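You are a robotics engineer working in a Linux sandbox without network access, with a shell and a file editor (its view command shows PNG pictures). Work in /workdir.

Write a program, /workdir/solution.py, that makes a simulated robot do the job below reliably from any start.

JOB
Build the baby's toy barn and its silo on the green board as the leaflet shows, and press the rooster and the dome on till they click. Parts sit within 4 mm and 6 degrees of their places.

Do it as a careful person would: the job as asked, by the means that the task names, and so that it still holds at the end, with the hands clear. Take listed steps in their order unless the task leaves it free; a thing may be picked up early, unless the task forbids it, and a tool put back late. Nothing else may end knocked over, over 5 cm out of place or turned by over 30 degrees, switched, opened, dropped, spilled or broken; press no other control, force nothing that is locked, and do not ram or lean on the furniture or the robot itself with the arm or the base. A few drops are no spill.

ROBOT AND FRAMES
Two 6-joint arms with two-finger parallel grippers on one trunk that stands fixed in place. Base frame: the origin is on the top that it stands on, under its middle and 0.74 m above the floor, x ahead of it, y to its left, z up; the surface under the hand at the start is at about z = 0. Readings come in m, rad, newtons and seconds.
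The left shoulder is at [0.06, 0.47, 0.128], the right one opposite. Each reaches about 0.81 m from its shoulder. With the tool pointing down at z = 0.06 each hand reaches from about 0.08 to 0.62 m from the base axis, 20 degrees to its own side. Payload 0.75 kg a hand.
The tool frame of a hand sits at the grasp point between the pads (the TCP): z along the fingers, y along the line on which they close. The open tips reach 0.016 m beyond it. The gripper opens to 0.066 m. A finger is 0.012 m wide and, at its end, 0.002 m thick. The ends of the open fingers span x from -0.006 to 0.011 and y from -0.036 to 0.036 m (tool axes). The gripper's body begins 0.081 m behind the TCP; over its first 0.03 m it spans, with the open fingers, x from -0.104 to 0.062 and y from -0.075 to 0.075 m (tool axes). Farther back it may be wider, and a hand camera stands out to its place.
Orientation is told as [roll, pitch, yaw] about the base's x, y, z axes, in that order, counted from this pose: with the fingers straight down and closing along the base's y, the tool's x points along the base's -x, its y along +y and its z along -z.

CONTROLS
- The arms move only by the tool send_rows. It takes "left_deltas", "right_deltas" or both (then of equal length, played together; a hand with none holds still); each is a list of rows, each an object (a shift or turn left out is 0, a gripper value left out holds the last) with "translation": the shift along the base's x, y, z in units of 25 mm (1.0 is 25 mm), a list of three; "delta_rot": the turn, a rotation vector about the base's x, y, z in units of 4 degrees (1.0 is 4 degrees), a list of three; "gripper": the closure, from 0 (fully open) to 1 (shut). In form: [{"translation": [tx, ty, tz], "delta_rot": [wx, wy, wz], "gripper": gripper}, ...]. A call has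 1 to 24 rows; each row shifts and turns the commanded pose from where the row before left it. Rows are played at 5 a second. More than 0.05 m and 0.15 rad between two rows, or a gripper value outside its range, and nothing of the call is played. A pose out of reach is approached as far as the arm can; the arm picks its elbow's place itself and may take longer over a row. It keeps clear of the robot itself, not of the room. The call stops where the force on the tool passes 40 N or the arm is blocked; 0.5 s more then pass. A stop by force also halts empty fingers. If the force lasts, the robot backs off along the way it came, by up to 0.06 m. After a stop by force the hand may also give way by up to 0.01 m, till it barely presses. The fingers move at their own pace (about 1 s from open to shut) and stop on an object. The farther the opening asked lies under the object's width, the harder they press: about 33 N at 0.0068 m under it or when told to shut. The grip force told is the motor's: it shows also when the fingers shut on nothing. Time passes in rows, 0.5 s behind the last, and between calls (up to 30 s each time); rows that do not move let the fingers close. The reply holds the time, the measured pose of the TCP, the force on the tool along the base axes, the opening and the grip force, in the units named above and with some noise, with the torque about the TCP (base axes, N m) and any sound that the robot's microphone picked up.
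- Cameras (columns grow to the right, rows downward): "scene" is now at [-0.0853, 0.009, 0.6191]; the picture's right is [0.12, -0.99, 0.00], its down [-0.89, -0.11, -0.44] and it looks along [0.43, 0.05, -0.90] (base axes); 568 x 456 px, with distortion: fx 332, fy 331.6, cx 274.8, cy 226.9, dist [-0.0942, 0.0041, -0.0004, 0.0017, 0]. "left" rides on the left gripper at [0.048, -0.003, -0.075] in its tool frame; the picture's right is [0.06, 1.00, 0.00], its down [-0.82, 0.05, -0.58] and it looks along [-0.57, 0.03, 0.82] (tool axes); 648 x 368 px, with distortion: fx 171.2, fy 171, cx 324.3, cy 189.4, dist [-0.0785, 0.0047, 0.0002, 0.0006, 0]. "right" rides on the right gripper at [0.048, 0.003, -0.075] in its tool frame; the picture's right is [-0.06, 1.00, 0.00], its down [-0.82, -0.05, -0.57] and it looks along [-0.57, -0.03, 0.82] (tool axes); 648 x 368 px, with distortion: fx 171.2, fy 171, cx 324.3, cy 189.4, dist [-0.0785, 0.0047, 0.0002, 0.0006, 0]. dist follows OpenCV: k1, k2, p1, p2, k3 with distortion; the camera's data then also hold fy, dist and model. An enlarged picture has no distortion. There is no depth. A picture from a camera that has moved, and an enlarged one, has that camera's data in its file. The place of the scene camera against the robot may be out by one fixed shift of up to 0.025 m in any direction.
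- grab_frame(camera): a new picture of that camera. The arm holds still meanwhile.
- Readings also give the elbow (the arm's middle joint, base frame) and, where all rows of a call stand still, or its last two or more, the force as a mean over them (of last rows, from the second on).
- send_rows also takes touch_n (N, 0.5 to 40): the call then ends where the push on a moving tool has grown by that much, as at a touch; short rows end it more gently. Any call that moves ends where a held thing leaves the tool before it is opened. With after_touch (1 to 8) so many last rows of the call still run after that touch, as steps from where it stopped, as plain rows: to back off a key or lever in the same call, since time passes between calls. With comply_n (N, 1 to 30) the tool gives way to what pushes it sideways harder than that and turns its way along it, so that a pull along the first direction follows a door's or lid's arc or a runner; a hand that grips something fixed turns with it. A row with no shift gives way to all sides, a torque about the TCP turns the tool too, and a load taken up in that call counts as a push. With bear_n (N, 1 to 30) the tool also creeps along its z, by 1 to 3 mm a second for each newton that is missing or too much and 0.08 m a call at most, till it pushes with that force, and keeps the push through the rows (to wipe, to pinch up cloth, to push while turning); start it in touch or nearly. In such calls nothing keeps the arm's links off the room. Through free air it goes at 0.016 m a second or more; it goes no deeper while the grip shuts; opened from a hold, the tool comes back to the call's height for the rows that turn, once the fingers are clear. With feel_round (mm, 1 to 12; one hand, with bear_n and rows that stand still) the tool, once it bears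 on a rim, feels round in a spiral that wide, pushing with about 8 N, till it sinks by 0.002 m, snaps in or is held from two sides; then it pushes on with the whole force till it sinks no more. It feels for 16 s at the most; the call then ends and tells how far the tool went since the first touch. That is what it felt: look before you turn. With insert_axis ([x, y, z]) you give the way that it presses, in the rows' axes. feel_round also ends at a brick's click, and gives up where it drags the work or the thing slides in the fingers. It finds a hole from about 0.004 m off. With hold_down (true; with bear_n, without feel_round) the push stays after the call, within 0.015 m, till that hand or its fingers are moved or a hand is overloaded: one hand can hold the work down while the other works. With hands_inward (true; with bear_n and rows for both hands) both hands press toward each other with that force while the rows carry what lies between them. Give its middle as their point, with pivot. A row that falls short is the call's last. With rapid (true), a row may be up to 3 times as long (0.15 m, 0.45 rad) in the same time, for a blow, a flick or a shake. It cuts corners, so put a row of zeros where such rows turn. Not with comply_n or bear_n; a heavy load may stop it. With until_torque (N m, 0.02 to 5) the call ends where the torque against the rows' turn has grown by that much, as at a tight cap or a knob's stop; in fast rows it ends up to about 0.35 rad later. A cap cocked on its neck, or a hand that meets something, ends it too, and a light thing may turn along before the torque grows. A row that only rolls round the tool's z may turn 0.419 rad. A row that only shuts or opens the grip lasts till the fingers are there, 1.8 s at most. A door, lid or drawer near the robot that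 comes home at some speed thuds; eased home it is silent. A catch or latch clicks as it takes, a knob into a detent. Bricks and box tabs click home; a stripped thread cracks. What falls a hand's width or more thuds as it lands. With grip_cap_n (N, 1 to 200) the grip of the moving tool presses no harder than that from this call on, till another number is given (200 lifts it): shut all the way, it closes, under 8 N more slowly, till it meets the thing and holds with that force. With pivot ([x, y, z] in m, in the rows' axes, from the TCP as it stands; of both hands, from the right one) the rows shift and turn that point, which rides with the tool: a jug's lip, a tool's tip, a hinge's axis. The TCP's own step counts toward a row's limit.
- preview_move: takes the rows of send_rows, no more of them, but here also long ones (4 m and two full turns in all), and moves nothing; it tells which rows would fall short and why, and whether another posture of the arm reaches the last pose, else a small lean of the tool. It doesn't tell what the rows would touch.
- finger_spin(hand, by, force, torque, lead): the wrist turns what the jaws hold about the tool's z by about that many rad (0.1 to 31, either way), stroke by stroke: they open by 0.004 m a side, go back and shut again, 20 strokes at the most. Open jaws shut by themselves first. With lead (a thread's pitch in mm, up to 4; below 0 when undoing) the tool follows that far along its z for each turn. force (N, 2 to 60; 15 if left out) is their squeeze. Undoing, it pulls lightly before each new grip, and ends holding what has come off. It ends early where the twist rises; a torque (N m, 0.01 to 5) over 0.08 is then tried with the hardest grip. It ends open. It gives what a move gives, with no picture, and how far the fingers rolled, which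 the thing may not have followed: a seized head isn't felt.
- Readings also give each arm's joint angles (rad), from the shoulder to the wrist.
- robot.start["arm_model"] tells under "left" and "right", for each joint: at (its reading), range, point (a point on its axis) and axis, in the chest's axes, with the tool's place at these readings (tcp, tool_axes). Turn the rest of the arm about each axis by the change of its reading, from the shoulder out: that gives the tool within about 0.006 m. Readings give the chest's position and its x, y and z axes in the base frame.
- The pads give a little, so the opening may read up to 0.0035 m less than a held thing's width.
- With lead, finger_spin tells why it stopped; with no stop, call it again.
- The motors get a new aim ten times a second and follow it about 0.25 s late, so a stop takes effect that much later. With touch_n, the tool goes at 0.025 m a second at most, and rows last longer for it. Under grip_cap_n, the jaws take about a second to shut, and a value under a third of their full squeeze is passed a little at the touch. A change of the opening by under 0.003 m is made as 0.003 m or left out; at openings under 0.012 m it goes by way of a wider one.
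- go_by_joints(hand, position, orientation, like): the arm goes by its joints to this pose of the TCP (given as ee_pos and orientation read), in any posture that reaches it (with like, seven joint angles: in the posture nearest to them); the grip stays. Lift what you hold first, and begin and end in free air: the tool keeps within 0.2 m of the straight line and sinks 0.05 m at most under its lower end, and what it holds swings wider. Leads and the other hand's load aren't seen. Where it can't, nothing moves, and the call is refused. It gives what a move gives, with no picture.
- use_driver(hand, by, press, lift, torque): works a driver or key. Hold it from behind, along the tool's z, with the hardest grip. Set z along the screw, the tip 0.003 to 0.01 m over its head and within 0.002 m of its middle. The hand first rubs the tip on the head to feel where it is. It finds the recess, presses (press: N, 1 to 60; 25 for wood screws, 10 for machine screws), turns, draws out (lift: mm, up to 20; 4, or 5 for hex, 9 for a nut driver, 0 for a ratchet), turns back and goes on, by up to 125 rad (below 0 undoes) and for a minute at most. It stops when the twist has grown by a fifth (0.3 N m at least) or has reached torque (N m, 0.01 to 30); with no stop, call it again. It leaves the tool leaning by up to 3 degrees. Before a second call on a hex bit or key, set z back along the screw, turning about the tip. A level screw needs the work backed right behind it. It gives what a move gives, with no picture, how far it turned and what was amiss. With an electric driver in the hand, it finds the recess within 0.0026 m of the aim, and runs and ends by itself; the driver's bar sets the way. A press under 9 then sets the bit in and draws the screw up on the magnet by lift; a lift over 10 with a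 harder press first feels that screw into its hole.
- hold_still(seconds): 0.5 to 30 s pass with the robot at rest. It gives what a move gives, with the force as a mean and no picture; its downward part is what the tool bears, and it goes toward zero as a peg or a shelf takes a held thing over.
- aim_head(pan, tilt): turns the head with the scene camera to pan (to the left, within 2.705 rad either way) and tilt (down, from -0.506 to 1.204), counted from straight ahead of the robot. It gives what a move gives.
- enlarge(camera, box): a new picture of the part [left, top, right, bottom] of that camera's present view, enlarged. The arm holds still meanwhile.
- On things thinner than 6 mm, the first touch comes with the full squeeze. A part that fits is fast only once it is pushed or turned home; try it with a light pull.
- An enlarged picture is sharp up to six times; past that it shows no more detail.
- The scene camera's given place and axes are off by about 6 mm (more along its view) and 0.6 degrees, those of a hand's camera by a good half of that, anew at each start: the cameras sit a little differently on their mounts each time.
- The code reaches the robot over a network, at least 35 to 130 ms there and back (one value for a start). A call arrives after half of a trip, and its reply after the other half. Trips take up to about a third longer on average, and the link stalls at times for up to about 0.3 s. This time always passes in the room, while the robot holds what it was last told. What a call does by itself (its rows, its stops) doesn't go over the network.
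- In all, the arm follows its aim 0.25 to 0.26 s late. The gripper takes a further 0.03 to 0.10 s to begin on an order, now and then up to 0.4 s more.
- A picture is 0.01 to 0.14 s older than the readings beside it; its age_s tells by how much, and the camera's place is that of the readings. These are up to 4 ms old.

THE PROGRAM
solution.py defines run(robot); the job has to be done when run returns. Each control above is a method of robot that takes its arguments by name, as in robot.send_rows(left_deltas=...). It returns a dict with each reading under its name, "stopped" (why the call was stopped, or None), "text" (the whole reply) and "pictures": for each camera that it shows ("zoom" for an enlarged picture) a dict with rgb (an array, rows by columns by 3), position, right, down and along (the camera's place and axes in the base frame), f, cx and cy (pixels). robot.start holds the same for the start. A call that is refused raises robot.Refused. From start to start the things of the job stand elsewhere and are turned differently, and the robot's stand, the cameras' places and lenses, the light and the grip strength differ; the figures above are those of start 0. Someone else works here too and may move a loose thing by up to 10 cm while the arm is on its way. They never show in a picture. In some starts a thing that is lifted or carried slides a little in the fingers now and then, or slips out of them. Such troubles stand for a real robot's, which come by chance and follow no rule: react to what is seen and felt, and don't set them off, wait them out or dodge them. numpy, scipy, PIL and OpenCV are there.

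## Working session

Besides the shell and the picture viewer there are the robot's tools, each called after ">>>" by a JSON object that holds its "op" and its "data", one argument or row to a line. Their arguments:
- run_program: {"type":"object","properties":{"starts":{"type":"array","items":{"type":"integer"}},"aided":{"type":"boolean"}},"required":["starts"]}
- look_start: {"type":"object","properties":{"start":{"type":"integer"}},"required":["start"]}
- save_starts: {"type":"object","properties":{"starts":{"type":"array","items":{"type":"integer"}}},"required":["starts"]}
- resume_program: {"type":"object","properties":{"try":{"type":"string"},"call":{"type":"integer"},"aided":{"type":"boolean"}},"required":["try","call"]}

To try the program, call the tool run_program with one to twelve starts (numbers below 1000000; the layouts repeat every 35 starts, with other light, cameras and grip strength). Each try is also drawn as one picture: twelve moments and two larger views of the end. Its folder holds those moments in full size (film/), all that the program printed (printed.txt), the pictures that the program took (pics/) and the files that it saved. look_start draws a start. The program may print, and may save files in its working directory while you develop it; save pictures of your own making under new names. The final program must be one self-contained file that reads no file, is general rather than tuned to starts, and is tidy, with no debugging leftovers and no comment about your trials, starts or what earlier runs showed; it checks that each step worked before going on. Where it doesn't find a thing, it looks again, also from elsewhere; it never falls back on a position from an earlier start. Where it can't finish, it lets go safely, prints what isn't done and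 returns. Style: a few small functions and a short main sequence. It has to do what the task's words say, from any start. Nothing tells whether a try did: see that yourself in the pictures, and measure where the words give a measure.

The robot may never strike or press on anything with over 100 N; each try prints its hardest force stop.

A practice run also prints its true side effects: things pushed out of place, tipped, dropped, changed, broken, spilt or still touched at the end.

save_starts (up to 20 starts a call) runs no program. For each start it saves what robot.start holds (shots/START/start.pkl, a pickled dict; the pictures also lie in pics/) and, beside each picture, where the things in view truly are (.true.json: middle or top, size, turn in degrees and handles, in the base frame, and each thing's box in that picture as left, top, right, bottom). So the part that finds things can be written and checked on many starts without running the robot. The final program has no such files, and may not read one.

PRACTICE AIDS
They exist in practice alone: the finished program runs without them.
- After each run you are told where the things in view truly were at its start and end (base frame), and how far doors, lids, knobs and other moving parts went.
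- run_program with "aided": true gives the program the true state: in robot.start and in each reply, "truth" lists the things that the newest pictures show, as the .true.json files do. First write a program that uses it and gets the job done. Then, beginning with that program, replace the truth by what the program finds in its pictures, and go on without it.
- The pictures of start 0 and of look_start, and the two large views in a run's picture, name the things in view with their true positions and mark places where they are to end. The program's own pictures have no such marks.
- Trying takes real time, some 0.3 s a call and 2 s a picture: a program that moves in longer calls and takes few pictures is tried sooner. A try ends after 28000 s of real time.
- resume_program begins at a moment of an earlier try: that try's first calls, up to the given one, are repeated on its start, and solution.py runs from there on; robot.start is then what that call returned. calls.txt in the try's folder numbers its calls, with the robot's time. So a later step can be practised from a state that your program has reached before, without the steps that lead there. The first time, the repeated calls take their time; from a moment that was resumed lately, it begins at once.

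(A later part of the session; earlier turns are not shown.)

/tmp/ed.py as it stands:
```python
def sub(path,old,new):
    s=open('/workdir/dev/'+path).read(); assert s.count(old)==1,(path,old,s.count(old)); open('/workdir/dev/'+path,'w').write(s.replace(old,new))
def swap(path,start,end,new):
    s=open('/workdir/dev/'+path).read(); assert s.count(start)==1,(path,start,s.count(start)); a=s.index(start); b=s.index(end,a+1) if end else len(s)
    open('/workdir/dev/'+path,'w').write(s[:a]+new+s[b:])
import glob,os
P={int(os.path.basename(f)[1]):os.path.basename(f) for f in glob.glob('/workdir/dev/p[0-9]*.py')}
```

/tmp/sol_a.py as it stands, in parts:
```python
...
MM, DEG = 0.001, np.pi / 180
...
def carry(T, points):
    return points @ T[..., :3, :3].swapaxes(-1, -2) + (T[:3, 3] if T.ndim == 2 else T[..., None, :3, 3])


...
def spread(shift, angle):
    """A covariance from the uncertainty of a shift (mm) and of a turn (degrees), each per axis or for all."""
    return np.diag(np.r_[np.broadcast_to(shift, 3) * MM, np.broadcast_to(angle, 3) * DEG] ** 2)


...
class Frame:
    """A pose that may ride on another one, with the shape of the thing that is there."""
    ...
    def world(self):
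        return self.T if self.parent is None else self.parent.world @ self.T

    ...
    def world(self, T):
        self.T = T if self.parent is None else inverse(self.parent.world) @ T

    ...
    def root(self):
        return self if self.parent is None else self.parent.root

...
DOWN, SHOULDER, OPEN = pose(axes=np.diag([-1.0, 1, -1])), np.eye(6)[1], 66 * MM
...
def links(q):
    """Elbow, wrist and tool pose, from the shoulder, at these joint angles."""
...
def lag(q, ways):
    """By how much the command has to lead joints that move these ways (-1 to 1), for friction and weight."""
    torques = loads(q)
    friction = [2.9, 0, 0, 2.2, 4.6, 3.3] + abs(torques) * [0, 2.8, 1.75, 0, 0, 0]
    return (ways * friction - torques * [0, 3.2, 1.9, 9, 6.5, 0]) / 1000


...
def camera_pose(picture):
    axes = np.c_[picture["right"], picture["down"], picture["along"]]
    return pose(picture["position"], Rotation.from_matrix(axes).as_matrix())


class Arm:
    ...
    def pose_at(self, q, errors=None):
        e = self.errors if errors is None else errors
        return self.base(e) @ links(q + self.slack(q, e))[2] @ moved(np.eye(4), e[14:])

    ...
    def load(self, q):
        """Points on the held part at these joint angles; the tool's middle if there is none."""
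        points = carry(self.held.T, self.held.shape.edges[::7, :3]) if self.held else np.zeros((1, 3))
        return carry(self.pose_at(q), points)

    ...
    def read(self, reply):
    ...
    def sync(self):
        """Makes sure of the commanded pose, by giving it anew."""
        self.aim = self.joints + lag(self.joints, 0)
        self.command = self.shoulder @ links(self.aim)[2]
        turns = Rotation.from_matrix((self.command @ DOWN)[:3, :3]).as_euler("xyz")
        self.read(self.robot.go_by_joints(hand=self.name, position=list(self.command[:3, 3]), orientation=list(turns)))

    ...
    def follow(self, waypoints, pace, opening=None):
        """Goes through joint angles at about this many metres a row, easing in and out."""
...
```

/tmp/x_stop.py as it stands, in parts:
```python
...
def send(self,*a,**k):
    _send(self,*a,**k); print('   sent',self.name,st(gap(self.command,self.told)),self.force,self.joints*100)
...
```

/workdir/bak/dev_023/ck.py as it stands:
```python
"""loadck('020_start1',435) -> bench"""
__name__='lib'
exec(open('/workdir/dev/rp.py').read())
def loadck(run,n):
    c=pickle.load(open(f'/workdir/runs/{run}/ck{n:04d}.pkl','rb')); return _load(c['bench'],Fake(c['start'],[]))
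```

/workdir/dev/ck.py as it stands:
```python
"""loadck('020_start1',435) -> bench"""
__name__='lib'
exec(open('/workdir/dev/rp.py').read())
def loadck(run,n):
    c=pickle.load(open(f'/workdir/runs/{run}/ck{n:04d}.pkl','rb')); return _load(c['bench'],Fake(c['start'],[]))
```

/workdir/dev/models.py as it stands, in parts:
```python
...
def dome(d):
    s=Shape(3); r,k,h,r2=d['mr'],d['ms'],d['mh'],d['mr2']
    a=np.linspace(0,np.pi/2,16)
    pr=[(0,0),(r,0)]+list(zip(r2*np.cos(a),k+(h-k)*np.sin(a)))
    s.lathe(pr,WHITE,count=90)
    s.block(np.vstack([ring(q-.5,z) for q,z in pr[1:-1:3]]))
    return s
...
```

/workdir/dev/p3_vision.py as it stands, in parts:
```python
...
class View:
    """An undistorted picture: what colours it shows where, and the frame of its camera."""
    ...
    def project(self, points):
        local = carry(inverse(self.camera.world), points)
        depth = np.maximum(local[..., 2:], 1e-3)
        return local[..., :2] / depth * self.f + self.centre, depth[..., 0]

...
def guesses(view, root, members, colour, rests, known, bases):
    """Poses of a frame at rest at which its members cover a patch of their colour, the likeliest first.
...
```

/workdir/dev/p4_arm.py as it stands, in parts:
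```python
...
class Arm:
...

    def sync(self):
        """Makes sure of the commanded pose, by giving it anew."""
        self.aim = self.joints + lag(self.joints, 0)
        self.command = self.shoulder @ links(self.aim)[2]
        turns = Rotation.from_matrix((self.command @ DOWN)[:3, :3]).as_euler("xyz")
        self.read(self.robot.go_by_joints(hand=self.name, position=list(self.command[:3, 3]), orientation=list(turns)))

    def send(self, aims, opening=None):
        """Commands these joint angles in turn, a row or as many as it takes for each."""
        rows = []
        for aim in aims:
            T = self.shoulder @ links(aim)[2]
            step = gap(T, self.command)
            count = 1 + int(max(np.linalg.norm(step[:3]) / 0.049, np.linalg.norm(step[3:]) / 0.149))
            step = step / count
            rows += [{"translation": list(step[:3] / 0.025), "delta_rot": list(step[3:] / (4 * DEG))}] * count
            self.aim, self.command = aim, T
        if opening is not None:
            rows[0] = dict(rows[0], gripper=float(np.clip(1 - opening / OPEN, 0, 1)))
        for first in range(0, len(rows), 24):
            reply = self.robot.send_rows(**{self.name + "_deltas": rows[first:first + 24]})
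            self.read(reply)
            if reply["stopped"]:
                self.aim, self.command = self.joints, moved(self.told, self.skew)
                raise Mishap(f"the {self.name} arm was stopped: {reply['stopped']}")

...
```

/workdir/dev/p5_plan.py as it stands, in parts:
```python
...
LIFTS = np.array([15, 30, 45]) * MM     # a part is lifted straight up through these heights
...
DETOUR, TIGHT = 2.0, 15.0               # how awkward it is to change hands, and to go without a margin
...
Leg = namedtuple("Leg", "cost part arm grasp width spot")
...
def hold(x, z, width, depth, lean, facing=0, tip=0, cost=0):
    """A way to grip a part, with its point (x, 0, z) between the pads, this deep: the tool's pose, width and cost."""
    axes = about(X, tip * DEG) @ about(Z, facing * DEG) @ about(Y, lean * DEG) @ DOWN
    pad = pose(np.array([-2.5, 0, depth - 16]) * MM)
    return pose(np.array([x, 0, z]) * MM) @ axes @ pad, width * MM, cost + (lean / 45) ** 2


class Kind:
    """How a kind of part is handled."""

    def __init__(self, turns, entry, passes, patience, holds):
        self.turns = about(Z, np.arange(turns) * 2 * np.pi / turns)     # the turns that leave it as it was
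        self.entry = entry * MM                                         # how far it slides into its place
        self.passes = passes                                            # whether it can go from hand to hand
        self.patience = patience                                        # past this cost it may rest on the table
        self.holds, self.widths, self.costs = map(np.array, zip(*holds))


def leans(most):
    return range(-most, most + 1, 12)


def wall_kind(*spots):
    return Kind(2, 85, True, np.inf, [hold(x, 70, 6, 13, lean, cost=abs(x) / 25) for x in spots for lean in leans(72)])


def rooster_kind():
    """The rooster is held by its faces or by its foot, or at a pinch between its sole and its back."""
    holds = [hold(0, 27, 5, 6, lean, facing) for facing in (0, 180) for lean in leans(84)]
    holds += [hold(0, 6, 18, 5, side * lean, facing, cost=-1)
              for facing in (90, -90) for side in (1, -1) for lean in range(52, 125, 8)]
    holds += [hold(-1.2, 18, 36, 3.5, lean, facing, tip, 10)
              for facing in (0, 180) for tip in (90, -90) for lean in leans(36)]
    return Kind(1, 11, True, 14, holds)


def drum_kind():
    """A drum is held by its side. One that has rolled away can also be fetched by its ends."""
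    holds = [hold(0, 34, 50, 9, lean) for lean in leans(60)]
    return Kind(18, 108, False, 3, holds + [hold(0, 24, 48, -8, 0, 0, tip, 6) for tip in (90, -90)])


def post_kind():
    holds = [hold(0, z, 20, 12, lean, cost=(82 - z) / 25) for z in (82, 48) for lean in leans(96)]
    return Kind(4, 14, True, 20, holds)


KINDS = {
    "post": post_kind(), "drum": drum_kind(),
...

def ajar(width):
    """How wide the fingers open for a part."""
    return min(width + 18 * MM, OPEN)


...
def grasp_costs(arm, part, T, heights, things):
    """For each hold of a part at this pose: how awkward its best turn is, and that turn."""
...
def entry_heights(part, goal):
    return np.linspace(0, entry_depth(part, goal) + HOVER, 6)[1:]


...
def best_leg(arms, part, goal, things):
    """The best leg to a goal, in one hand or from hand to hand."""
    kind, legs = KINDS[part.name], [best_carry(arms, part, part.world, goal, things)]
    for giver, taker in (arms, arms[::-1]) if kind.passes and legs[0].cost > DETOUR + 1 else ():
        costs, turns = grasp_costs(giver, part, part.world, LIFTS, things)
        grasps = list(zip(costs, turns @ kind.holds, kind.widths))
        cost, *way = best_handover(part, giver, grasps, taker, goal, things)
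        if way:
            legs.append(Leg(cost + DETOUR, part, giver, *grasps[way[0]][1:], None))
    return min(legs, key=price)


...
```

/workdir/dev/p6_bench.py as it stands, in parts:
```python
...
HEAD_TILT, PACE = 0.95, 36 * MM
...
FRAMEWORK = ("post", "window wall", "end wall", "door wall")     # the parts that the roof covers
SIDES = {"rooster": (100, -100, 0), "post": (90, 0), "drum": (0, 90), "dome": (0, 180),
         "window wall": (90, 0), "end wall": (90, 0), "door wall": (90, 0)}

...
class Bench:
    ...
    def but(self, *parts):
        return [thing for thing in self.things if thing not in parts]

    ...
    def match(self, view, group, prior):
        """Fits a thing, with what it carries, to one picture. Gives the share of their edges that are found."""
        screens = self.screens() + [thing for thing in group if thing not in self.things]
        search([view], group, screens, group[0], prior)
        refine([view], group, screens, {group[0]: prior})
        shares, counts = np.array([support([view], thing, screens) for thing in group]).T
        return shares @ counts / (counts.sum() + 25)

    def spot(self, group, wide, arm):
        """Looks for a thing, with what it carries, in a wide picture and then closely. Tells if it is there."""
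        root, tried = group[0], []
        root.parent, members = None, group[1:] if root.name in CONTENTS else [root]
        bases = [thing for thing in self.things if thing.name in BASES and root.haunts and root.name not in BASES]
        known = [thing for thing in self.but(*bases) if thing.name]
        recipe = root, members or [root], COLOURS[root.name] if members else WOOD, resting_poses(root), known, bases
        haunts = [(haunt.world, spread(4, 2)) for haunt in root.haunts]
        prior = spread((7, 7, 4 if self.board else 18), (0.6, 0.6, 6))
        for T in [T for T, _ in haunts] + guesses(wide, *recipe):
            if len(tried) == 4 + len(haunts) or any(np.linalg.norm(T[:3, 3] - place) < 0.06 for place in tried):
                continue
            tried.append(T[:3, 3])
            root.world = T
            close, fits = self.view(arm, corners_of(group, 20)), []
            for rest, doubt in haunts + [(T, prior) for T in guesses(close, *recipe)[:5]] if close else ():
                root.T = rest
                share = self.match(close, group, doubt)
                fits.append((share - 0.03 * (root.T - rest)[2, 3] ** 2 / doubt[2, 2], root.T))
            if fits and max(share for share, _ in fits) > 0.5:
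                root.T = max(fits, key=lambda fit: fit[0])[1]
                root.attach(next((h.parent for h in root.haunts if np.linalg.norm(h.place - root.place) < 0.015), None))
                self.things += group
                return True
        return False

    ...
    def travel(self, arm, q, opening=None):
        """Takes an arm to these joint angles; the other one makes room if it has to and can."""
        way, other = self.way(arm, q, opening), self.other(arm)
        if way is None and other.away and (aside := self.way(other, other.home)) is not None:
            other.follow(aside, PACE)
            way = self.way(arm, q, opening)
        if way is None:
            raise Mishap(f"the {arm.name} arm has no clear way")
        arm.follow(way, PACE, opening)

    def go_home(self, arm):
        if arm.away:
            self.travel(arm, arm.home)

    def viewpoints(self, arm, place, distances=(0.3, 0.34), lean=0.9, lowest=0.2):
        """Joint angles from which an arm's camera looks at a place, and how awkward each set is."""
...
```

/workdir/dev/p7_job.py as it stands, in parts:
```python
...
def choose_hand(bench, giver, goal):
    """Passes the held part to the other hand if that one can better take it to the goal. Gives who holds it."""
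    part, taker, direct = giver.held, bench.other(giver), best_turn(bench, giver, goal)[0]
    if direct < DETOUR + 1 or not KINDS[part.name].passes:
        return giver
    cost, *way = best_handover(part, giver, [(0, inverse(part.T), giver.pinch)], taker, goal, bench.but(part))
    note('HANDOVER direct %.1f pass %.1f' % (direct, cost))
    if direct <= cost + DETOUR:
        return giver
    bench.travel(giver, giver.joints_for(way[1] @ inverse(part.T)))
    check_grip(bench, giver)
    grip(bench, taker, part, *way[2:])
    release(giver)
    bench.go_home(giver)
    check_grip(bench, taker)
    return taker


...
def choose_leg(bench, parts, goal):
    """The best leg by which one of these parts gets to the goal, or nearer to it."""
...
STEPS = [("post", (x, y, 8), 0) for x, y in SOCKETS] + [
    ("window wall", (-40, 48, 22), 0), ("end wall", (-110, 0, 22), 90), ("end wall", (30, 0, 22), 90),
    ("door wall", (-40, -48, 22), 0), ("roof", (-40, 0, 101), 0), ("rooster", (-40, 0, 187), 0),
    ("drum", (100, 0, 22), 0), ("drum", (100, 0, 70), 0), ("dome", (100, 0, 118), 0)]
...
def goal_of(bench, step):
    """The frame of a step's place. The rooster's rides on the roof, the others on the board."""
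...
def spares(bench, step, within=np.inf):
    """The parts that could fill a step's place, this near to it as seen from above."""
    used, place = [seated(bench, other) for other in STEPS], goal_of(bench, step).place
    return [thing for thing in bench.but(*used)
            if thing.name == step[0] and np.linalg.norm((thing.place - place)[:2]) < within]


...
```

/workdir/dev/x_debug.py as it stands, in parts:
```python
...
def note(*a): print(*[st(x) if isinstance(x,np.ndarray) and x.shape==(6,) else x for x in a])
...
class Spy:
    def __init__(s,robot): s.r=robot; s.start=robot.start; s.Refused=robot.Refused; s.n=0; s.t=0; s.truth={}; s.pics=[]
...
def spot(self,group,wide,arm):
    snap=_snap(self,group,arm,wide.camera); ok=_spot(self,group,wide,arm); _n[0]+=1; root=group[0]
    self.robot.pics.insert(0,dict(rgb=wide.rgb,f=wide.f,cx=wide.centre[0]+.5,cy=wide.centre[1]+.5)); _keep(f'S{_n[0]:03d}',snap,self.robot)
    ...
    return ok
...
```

```bash
cd /workdir; cat > /tmp/e1.py <<'E'
exec(open('/tmp/ed.py').read())
sub(P[6],'''        """Takes an arm to these joint angles; the other one makes room if it has to and can."""
''','''        """Takes an arm to these joint angles; the other one makes room if it has to and can.

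        The robot counts on from where it cut a move short, so an arm that ends far off has its command set anew.
        """
''')
sub(P[6],'''        arm.follow(way, PACE, opening)

''','''        arm.follow(way, PACE, opening)
        note('   travel off %.1f' % (np.linalg.norm(arm.pose_at(q)[:3, 3] - arm.hand.place) / MM))
        if np.linalg.norm(arm.pose_at(q)[:3, 3] - arm.hand.place) > 8 * MM:
            arm.sync()
            arm.follow([q], PACE)

''')
swap(P[4],'    def sync(self):','    def send(self','''    def sync(self):
        """Makes sure of the commanded pose, by giving it anew."""
        aim = self.joints + lag(self.joints, 0)
        command = self.shoulder @ links(aim)[2]
        turns = Rotation.from_matrix((command @ DOWN)[:3, :3]).as_euler("xyz")
        try:
            self.read(self.robot.go_by_joints(hand=self.name, position=list(command[:3, 3]), orientation=list(turns)))
        except self.robot.Refused as reason:
            print(f"The {self.name} arm's command is only estimated:", reason)
        self.aim, self.command, self.bias = aim, command, np.zeros(6)

''')
sub(P[6],'''SIDES = {"rooster": (100, -100, 0), "post": (90, 0), "drum": (0, 90), "dome": (0, 180),
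''','''SIDES = {"rooster": (100, -100, 0), "post": (90, 0), "drum": (0, 90), "dome": (0, 180), "roof": (0, 122, -122),
''')
sub(P[6],'''        prior = spread((7, 7, 4 if self.board else 18), (0.6, 0.6, 6))
''','''        level = spread((7, 7, 4 if self.board else 18), (0.6, 0.6, 6))
        priors = [level] + [spread((10, 10, 10), (8, 8, 8))] * bool(haunts)      # what fell may lean on something
''')
sub(P[6],'''            for rest, doubt in haunts + [(T, prior) for T in guesses(close, *recipe)[:5]] if close else ():
                root.T = rest
                share = self.match(close, group, doubt)
                fits.append((share - 0.03 * (root.T - rest)[2, 3] ** 2 / doubt[2, 2], root.T))
''','''            for rest, doubt in haunts + list(itertools.product(guesses(close, *recipe)[:5], priors)) if close else ():
                root.T = rest
                share = self.match(close, group, doubt) - 4 * doubt[3, 3]
                fits.append((share - 0.03 * (root.T - rest)[2, 3] ** 2 / doubt[2, 2], root.T))
''')
# handovers as a cost
sub(P[5],'''    def __init__(self, turns, entry, passes, patience, holds):''','''    def __init__(self, turns, entry, passing, patience, holds):''')
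sub(P[5],'''        self.passes = passes                                            # whether it can go from hand to hand''','''        self.passing = passing                                          # the cost of going from hand to hand''')
sub(P[5],'''    return Kind(2, 85, True, np.inf, [hold(x, 70, 6, 13, lean, cost=abs(x) / 25) for x in spots for lean in leans(72)])''',
'''    holds = [hold(x, 70, 6, 13, lean, cost=abs(x) / 25) for x in spots for lean in leans(72)]
    return Kind(2, 85, DETOUR, np.inf, holds)''')
sub(P[5],'Kind(1, 11, True, 14, holds)','Kind(1, 11, DETOUR, 14, holds)')
sub(P[5],'Kind(4, 14, True, 20, holds)','Kind(4, 14, DETOUR, 20, holds)')
sub(P[5],'Kind(18, 108, False, 3,','Kind(18, 108, np.inf, 3,')
swap(P[5],'KINDS = {','def ajar(','''def roof_kind():
    return Kind(2, 6, np.inf, 3, [hold(0, 75, 30, 8, lean, facing) for facing in (0, 90) for lean in leans(60)])


def dome_kind():
    """The dome is held by its skirt. One that lies upside down is turned over from hand to hand."""
    holds = [hold(0, 8.5, 52, 4.5, lean) for lean in leans(60)]
    return Kind(18, 12, 40, 5, holds + [hold(0, 6, 52, 5, 180 + lean, cost=-10) for lean in leans(36)])


KINDS = {"post": post_kind(), "end wall": wall_kind(0, 22, -22), "window wall": wall_kind(0, 22, -22, 46, -46),
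         "door wall": wall_kind(0, 22, -22, 46, -46), "roof": roof_kind(), "rooster": rooster_kind(),
         "drum": drum_kind(), "dome": dome_kind()}


''')
sub(P[5],'''if kind.passes and legs[0].cost > DETOUR + 1 else ():''','''if legs[0].cost > kind.passing + 1 else ():''')
sub(P[5],'''Leg(cost + DETOUR, part, giver''','''Leg(cost + kind.passing, part, giver''')
sub(P[7],'''    if direct < DETOUR + 1 or not KINDS[part.name].passes:
''','''    if direct <= KINDS[part.name].passing + 1:
''')
sub(P[7],'''    if direct <= cost + DETOUR:''','''    if direct <= cost + KINDS[part.name].passing:''')
E
python3 /tmp/e1.py; grep -n "passes" dev/p*.py dev/u5.py; grep -h "^S[0-9].* roof " runs/029_start82/log.txt | sed -n 3,12p | cut -c1-90;  grep -h "^S[0-9].* roof " runs/029_start88/log.txt | sed -n 3,6p | cut -c1-90
```

```text
S095 c491 roof False [  71.7 -493.1   -0.6] yaw 71.8 up 1.00 pics 5 None
S096 c498 roof False [ 808.1 -383.2   -0. ] yaw 159.5 up 1.00 pics 5 None
S097 c505 roof False [ 62.4 538.8  -0. ] yaw 100.0 up 1.00 pics 5 None
S098 c508 roof False [ 572.5 -394.4    1.6] yaw 30.8 up 1.00 pics 1 right
S099 c513 roof False [ 778.7 -340.8   -0. ] yaw 10.0 up 1.00 pics 3 right
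S100 c520 roof False [160.6 159.7  -0.6] yaw 119.0 up 1.00 pics 5 right
S101 c527 roof False [ 72.4 223.7  -0. ] yaw 150.0 up 1.00 pics 5 right
S102 c534 roof False [ 65.8 409.6  -0. ] yaw 150.0 up 1.00 pics 4 left
S103 c538 roof False [155.5 581.3   1.5] yaw -2.1 up 1.00 pics 2 left
S104 c545 roof False [  66.7 -958.4   -0. ] yaw 120.0 up 1.00 pics 5 left
S085 c439 roof False [ -28.4 -492.6   -0.5] yaw 160.8 up 1.00 pics 3 None
S086 c444 roof False [ 124.5 -379.1   -0. ] yaw 100.0 up 1.00 pics 3 None
S087 c446 roof False [ 385.9 -273.9    1.6] yaw 89.9 up 1.00 pics 0 right
S088 c450 roof True [ 394.3 -133.8    2.9] yaw 15.3 up 1.00 pics 2 right
```

```bash
cd /workdir; cat > /tmp/e1.py <<'E'
exec(open('/tmp/ed.py').read())
sub(P[5],'''turns, entry, passing, patience, holds):''','''turns, entry, patience, holds):''')
sub(P[5],'''        self.passing = passing                                          # the cost of going from hand to hand
''','')
sub(P[5],'''    holds = [hold(x, 70, 6, 13, lean, cost=abs(x) / 25) for x in spots for lean in leans(72)]
    return Kind(2, 85, DETOUR, np.inf, holds)''','''    return Kind(2, 85, np.inf, [hold(x, 70, 6, 13, lean, cost=abs(x) / 25) for x in spots for lean in leans(72)])''')
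sub(P[5],'Kind(1, 11, DETOUR, 14, holds)','Kind(1, 11, 14, holds)')
sub(P[5],'''    holds = [hold(0, z, 20, 12, lean, cost=(82 - z) / 25) for z in (82, 48) for lean in leans(96)]
    return Kind(4, 14, DETOUR, 20, holds)''','''    return Kind(4, 14, 20, [hold(0, z, 20, 12, lean, cost=(82 - z) / 25) for z in (82, 48) for lean in leans(96)])''')
sub(P[5],'Kind(18, 108, np.inf, 3,','Kind(18, 108, 3,')
sub(P[5],'Kind(2, 6, np.inf, 3,','Kind(2, 6, 3,')
sub(P[5],'''    return Kind(18, 12, 40, 5, holds + [hold(0, 6, 52, 5, 180 + lean, cost=-10) for lean in leans(36)])''',
'''    return Kind(18, 12, 5, holds + [hold(0, 6, 52, 5, lean, tip=180) for lean in leans(36)])''')
sub(P[5],'''    """The dome is held by its skirt. One that lies upside down is turned over from hand to hand."""''','''    """The dome is held by its skirt: from above, or from below if it lies upside down."""''')
sub(P[5],'''def ajar(width):''','''def passes(part):
    """Whether a part may go from hand to hand. The dome does so only to be turned over."""
    return part.world[2, 2] < 0 if part.name == "dome" else part.name not in ("roof", "drum")


def ajar(width):''')
sub(P[5],'''if legs[0].cost > kind.passing + 1 else ():''','''if passes(part) and legs[0].cost > DETOUR + 1 else ():''')
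sub(P[5],'''Leg(cost + kind.passing, part, giver''','''Leg(cost + DETOUR, part, giver''')
sub(P[7],'''    if direct <= KINDS[part.name].passing + 1:
''','''    if direct < DETOUR + 1 or not passes(part):
''')
sub(P[7],'''    if direct <= cost + KINDS[part.name].passing:''','''    if direct <= cost + DETOUR:''')
E
python3 /tmp/e1.py; cat > dev/u8.py <<'E'
__name__='lib'
exec(open('/workdir/dev/ck.py').read())
def note(*a): print('  ',*a)
# re-run spot on saved wide pictures; close pictures are looked up among those saved
for run,tag in (('029_start82','S095'),('029_start88','S092'),('029_start90','S167'),('029_start84','S051'),('029_start85','S086')):
    b,pics=load(run,tag); group,arm,cam=b.args; wide=View(pics[0],cam)
    closes=[View(p,Frame(b.level@camera_pose(p))) for p in pics[1:]]
    def view(arm,points):
        c=points.mean(0); d=[abs(v.project(c)[0]-v.size/2).max()/v.size[0] for v in closes]
        return closes[int(np.argmin(d))] if min(d)<0.3 else None
    b.view=view; t=time.time(); ok=b.spot(group,wide,None); r=group[0]
    print(run,r.name,ok,r.place*1000,'middle',carry(r.world,np.vstack(r.shape.corners).max(0)*[0,0,.5])*1000,'tilt %.0f'%(np.arccos(r.world[2,2])/DEG),'%.0fs'%(time.time()-t))
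    if ok:
        step=[s for s in STEPS if s[0]==r.name][-1]
        try: choose_leg(b,[r],goal_of(b,step).world)
        except Mishap as m: print(m)
E
python3 dev/u8.py
```

```text
Still running in the background as job /tmp/bash_jobs.1000/b9d5444dd49d (pid 9763).
```

```bash
cd /workdir; cat /tmp/bash_jobs.1000/b9d5444dd49d/stdout /tmp/bash_jobs.1000/b9d5444dd49d/stderr | cut -c1-200; top -bn1 | head -12
```

```text
top - 07:19:26 up 13:44,  0 users,  load average: 2.00, 1.77, 1.00
Tasks: 82 total, 2 running, 80 sleep, 0 d-sleep, 0 stopped, 0 zombie
%Cpu(s):100.0 us,  0.0 sy,  0.0 ni,  0.0 id,  0.0 wa,  0.0 hi,  0.0 si,  0.0 st 
MiB Mem :   3984.7 total,   3282.9 free,    615.2 used,    382.4 buff/cache     
MiB Swap:      0.0 total,      0.0 free,      0.0 used.   3369.5 avail Mem 

  PID USER      PR  NI    VIRT    RES    SHR S  %CPU  %MEM     TIME+ COMMAND
 9768 agent     20   0  686772 252336  54716 R 200.0   6.2  19:48.40 python3.13
    1 root      10 -10   66140  14108   9956 S   0.0   0.3   4:58.30 process_a+
    2 root      20   0       0      0      0 S   0.0   0.0   0:00.01 kthreadd
    3 root      20   0       0      0      0 S   0.0   0.0   0:00.00 pool_work+
    4 root       0 -20       0      0      0 I   0.0   0.0   0:00.00 kworker/R+
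```

```bash
kill -INT 9768; sleep 3; cat /tmp/bash_jobs.1000/b9d5444dd49d/stdout /tmp/bash_jobs.1000/b9d5444dd49d/stderr | grep -v '^ *[~^]*$' | cut -c1-170
```

```text
029_start82 roof True [259.77  59.1   73.74] middle [232.72  24.88  52.55] tilt 116 2s
   LEG roof right cost 2.5 spot False axis [ 0.    0.74 -0.67] [-0.   -7.62 78.5 ]
029_start88 roof True [362.04 -73.67  15.01] middle [374.09 -74.38  61.98] tilt 14 2s
   LEG roof right cost 0.1 spot False axis [ 0.21 -0.   -0.98] [-4.11  0.   82.31]
029_start90 roof True [ 499.28 -278.76   52.93] middle [ 460.1  -291.6    27.38] tilt 122 2s
   LEG roof left cost inf spot False axis [ 0.87  0.   -0.5 ] [-5.68  0.   81.17]
neither arm can get at the roof
029_start84 drum True [265.4    2.43  20.43] middle [286.05  -1.88  31.34] tilt 63 1s
   LEG drum right cost 2.4 spot False axis [ 0.13 -0.73 -0.67] [-1.19  6.77 36.83]
029_start85 dome True [ 82.21 -24.34  35.77] middle [ 82.22 -24.34  19.28] tilt 180 0s
Traceback (most recent call last):
  File "/workdir/dev/u8.py", line 15, in <module>
    try: choose_leg(b,[r],goal_of(b,step).world)
  File "/workdir/dev/p7_job.py", line 132, in choose_leg
    choices.append((best_way(bench.arms, part, goal, bench.but(part)), T))
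  File "/workdir/dev/p5_plan.py", line 239, in best_way
    leg = best_leg(arms, part, spot, things)
  File "/workdir/dev/p5_plan.py", line 219, in best_leg
    cost, *way = best_handover(part, giver, grasps, taker, goal, things)
  File "/workdir/dev/p5_plan.py", line 195, in best_handover
    more, T = meeting(giver, grasps[i][1], taker, taken, (grasps[i][2], kind.widths[j]), things)
  File "/workdir/dev/p5_plan.py", line 171, in meeting
    costs = sum(strain(arm, (poses @ grasp)[:, None] @ steps, width, things)
  File "/workdir/dev/p5_plan.py", line 171, in <genexpr>
    costs = sum(strain(arm, (poses @ grasp)[:, None] @ steps, width, things)
  File "/workdir/dev/p5_plan.py", line 114, in strain
    room = np.minimum(clearance(middles, radii, things), heights.min(-1)).min(-1)
  File "/workdir/dev/p5_plan.py", line 92, in clearance
    near = ((local > corners.min(0) - 0.08) & (local < corners.max(0) + 0.08)).all(-1)
KeyboardInterrupt
```

```bash
cd /workdir; cat > dev/u9.py <<'E'
__name__='lib'
exec(open('/workdir/dev/ck.py').read())
import re
n=[int(l.split()[-2]) for l in open('runs/029_start85/log.txt') if l.startswith('==== STEP 13')]
b=loadck('029_start85',n[-1]); dome=spares(b,STEPS[-1])[0]; goal=goal_of(b,STEPS[-1]).world; things=b.but(dome)
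print(dome.place,dome.T[2,2])
for a in b.arms: print(a.name,grasp_costs(a,dome,dome.world,LIFTS,things)[0],grasp_costs(a,dome,goal,entry_heights(dome,goal),things)[0])
_m=meeting; log=[]
def meeting(*a):
    t=time.time(); r=_m(*a); log.append((time.time()-t,r[0],np.degrees(np.arccos(a[1][:3,2]@a[3][:3,2])),np.degrees(np.arccos(abs(a[1][:3,1]@a[3][:3,1])))))
    if len(log)>=300: raise KeyboardInterrupt
    return r
try: print(best_leg(b.arms,dome,goal,things)[0])
except KeyboardInterrupt: pass
log=np.array(log); print(len(log),log[:,0].sum(),(log[:,0]>.02).sum(),np.isfinite(log[:,1]).sum()); print(log[log[:,0]>.02][:25])
E
timeout 300 python3 dev/u9.py
```

```text
[ 0.08 -0.02  0.04] -0.9999685745196918
left [ inf  inf  inf  inf  inf  inf  inf  inf  inf  inf  inf 0.32 1.04  inf 2.96 0.04 0.14 0.32] [3.42 3.05 2.68 2.42 2.19 2.03 2.15 2.32 2.53 2.96 3.28  inf  inf  inf  inf  inf  inf  inf]
right [ inf  inf  inf  inf  inf  inf  inf  inf  inf  inf  inf 0.32 0.4   inf 2.71 0.04 0.14 0.32] [3.25 3.23 4.75  inf  inf  inf  inf  inf 4.31 3.14 3.18  inf  inf  inf  inf  inf  inf  inf]
300 8.152611017227173 133 0
[[  0.07    inf 125.26  60.  ]
 [  0.06    inf 128.88  80.  ]
 [  0.07    inf 132.95  80.  ]
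 [  0.07    inf 137.03  60.  ]
 [  0.06    inf 137.03  60.  ]
 [  0.06    inf 132.95  80.  ]
 [  0.06    inf 128.88  80.  ]
 [  0.06    inf 125.26  60.  ]
 [  0.07    inf 113.52  60.  ]
 [  0.06    inf 117.25  80.  ]
 [  0.06    inf 121.36  80.  ]
 [  0.07    inf 125.39  60.  ]
 [  0.06    inf 125.39  60.  ]
 [  0.06    inf 121.36  80.  ]
 [  0.06    inf 117.25  80.  ]
 [  0.06    inf 113.52  60.  ]
 [  0.06    inf 137.03  60.  ]
 [  0.06    inf 132.95  80.  ]
 [  0.06    inf 128.88  80.  ]
 [  0.06    inf 125.26  60.  ]
 [  0.06    inf 125.26  60.  ]
 [  0.07    inf 128.88  80.  ]
 [  0.06    inf 132.95  80.  ]
 [  0.07    inf 137.03  60.  ]
 [  0.06    inf 125.39  60.  ]]/workdir/dev/u9.py:10: RuntimeWarning: invalid value encountered in arccos
  t=time.time(); r=_m(*a); log.append((time.time()-t,r[0],np.degrees(np.arccos(a[1][:3,2]@a[3][:3,2])),np.degrees(np.arccos(abs(a[1][:3,1]@a[3][:3,1])))))
```

```bash
cd /workdir && ls -la . dev bak | head -120
```

```text
.:
total 240
drwxr-xr-x 13 agent agent   4096 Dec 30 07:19 .
drwxr-xr-x 22 root  root    4096 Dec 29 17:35 ..
drwx------  3 agent agent   4096 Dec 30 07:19 .config
drwxr-xr-x  2 agent agent   4096 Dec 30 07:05 __pycache__
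drwxr-xr-x  5 agent agent   4096 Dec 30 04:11 bak
drwxr-xr-x  2 agent agent   4096 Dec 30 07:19 dev
drwxr-xr-x  2 agent agent   4096 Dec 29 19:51 dev_bak1
drwxr-xr-x  2 agent agent   4096 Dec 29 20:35 dev_bak2
drwxr-xr-x  2 agent agent   4096 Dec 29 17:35 pics
drwxr-xr-x 96 agent agent   4096 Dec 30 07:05 runs
drwxr-xr-x 37 agent agent   4096 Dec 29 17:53 shots
-rw-r--r--  1 agent agent 182578 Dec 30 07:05 solution.py
drwxr-xr-x  3 agent agent   4096 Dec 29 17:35 start0
drwxr-xr-x  2 agent agent   4096 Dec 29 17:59 view

bak:
total 20
drwxr-xr-x  5 agent agent 4096 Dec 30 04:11 .
drwxr-xr-x 13 agent agent 4096 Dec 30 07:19 ..
drwxr-xr-x  2 agent agent 4096 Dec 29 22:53 dev_023
drwxr-xr-x  2 agent agent 4096 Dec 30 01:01 dev_025
drwxr-xr-x  2 agent agent 4096 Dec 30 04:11 v28

dev:
total 892
drwxr-xr-x  2 agent agent   4096 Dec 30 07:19 .
drwxr-xr-x 13 agent agent   4096 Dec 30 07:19 ..
-rw-r--r--  1 agent agent   6164 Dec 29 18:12 b6.pkl
-rw-r--r--  1 agent agent   3194 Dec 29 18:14 bundle.py
-rw-r--r--  1 agent agent 294981 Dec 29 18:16 cal29.pkl
-rw-r--r--  1 agent agent 104451 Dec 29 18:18 cal29b.pkl
-rw-r--r--  1 agent agent    227 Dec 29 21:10 ck.py
-rw-r--r--  1 agent agent   1755 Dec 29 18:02 colstats.py
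-rw-r--r--  1 agent agent    588 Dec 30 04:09 far.py
-rw-r--r--  1 agent agent   1407 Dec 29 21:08 g1.py
-rw-r--r--  1 agent agent   1079 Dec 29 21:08 g2.py
-rw-r--r--  1 agent agent   2067 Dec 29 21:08 g3.py
-rw-r--r--  1 agent agent    988 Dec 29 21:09 g4.py
-rw-r--r--  1 agent agent 151775 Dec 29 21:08 guard.pkl
-rw-r--r--  1 agent agent   1503 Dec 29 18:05 kin.py
-rw-r--r--  1 agent agent   2018 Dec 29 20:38 lib.py
-rwxr-xr-x  1 agent agent    304 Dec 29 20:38 mk.sh
-rwxr-xr-x  1 agent agent    435 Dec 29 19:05 mkd.sh
-rwxr-xr-x  1 agent agent    160 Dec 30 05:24 mkf.sh
-rw-r--r--  1 agent agent   5137 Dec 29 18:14 models.py
-rw-r--r--  1 agent agent    768 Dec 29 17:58 mont.py
-rw-r--r--  1 agent agent   7823 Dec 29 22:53 p1_geometry.py
-rw-r--r--  1 agent agent   7472 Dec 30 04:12 p2_models.py
-rw-r--r--  1 agent agent  14245 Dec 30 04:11 p3_vision.py
-rw-r--r--  1 agent agent  15110 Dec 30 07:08 p4_arm.py
-rw-r--r--  1 agent agent  13873 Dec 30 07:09 p5_plan.py
-rw-r--r--  1 agent agent  18488 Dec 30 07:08 p6_bench.py
-rw-r--r--  1 agent agent  23727 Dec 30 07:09 p7_job.py
-rw-r--r--  1 agent agent    591 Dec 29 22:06 raw.py
-rw-r--r--  1 agent agent   1869 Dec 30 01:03 rp.py
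-rw-r--r--  1 agent agent    555 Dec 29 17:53 sheet.py
-rw-r--r--  1 agent agent    580 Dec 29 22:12 stat.py
-rw-r--r--  1 agent agent   1426 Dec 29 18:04 t1.py
-rw-r--r--  1 agent agent   2339 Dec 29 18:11 t2.py
-rw-r--r--  1 agent agent    576 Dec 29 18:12 t3.py
-rw-r--r--  1 agent agent   2879 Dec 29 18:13 t4.py
-rw-r--r--  1 agent agent   2035 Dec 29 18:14 t5.py
-rw-r--r--  1 agent agent   1826 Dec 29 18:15 t6.py
-rw-r--r--  1 agent agent    844 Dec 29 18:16 t7.py
-rw-r--r--  1 agent agent   1778 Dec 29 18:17 t8.py
-rw-r--r--  1 agent agent   1483 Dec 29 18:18 t9.py
-rw-r--r--  1 agent agent    868 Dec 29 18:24 u1.py
-rw-r--r--  1 agent agent    650 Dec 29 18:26 u2.py
-rw-r--r--  1 agent agent   1078 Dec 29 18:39 u3.py
-rw-r--r--  1 agent agent   1210 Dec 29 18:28 u4.py
-rw-r--r--  1 agent agent   1433 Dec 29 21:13 u5.py
-rw-r--r--  1 agent agent    688 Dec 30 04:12 u6.py
-rw-r--r--  1 agent agent    916 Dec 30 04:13 u7.py
-rw-r--r--  1 agent agent   1025 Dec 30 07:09 u8.py
-rw-r--r--  1 agent agent    904 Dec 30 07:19 u9.py
-rw-r--r--  1 agent agent    982 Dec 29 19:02 v1.py
-rw-r--r--  1 agent agent    278 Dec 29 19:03 v2.py
-rw-r--r--  1 agent agent   2598 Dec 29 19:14 v3.py
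-rw-r--r--  1 agent agent   1412 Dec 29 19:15 v4.py
-rw-r--r--  1 agent agent    272 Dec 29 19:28 v5.py
-rw-r--r--  1 agent agent   1266 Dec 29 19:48 v6.py
-rw-r--r--  1 agent agent   1384 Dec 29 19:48 v7.py
-rw-r--r--  1 agent agent   2849 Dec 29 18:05 x_cal.py
-rw-r--r--  1 agent agent   6166 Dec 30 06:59 x_debug.py
-rw-r--r--  1 agent agent   2019 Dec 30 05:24 x_fault.py
-rw-r--r--  1 agent agent   2907 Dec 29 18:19 x_fric.py
-rw-r--r--  1 agent agent   1167 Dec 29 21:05 x_guard.py
-rw-r--r--  1 agent agent   1134 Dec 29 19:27 x_press.py
-rw-r--r--  1 agent agent   2139 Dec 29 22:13 x_pulse.py
-rw-r--r--  1 agent agent   1053 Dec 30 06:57 x_short.py
-rw-r--r--  1 agent agent    524 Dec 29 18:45 x_survey.py
```

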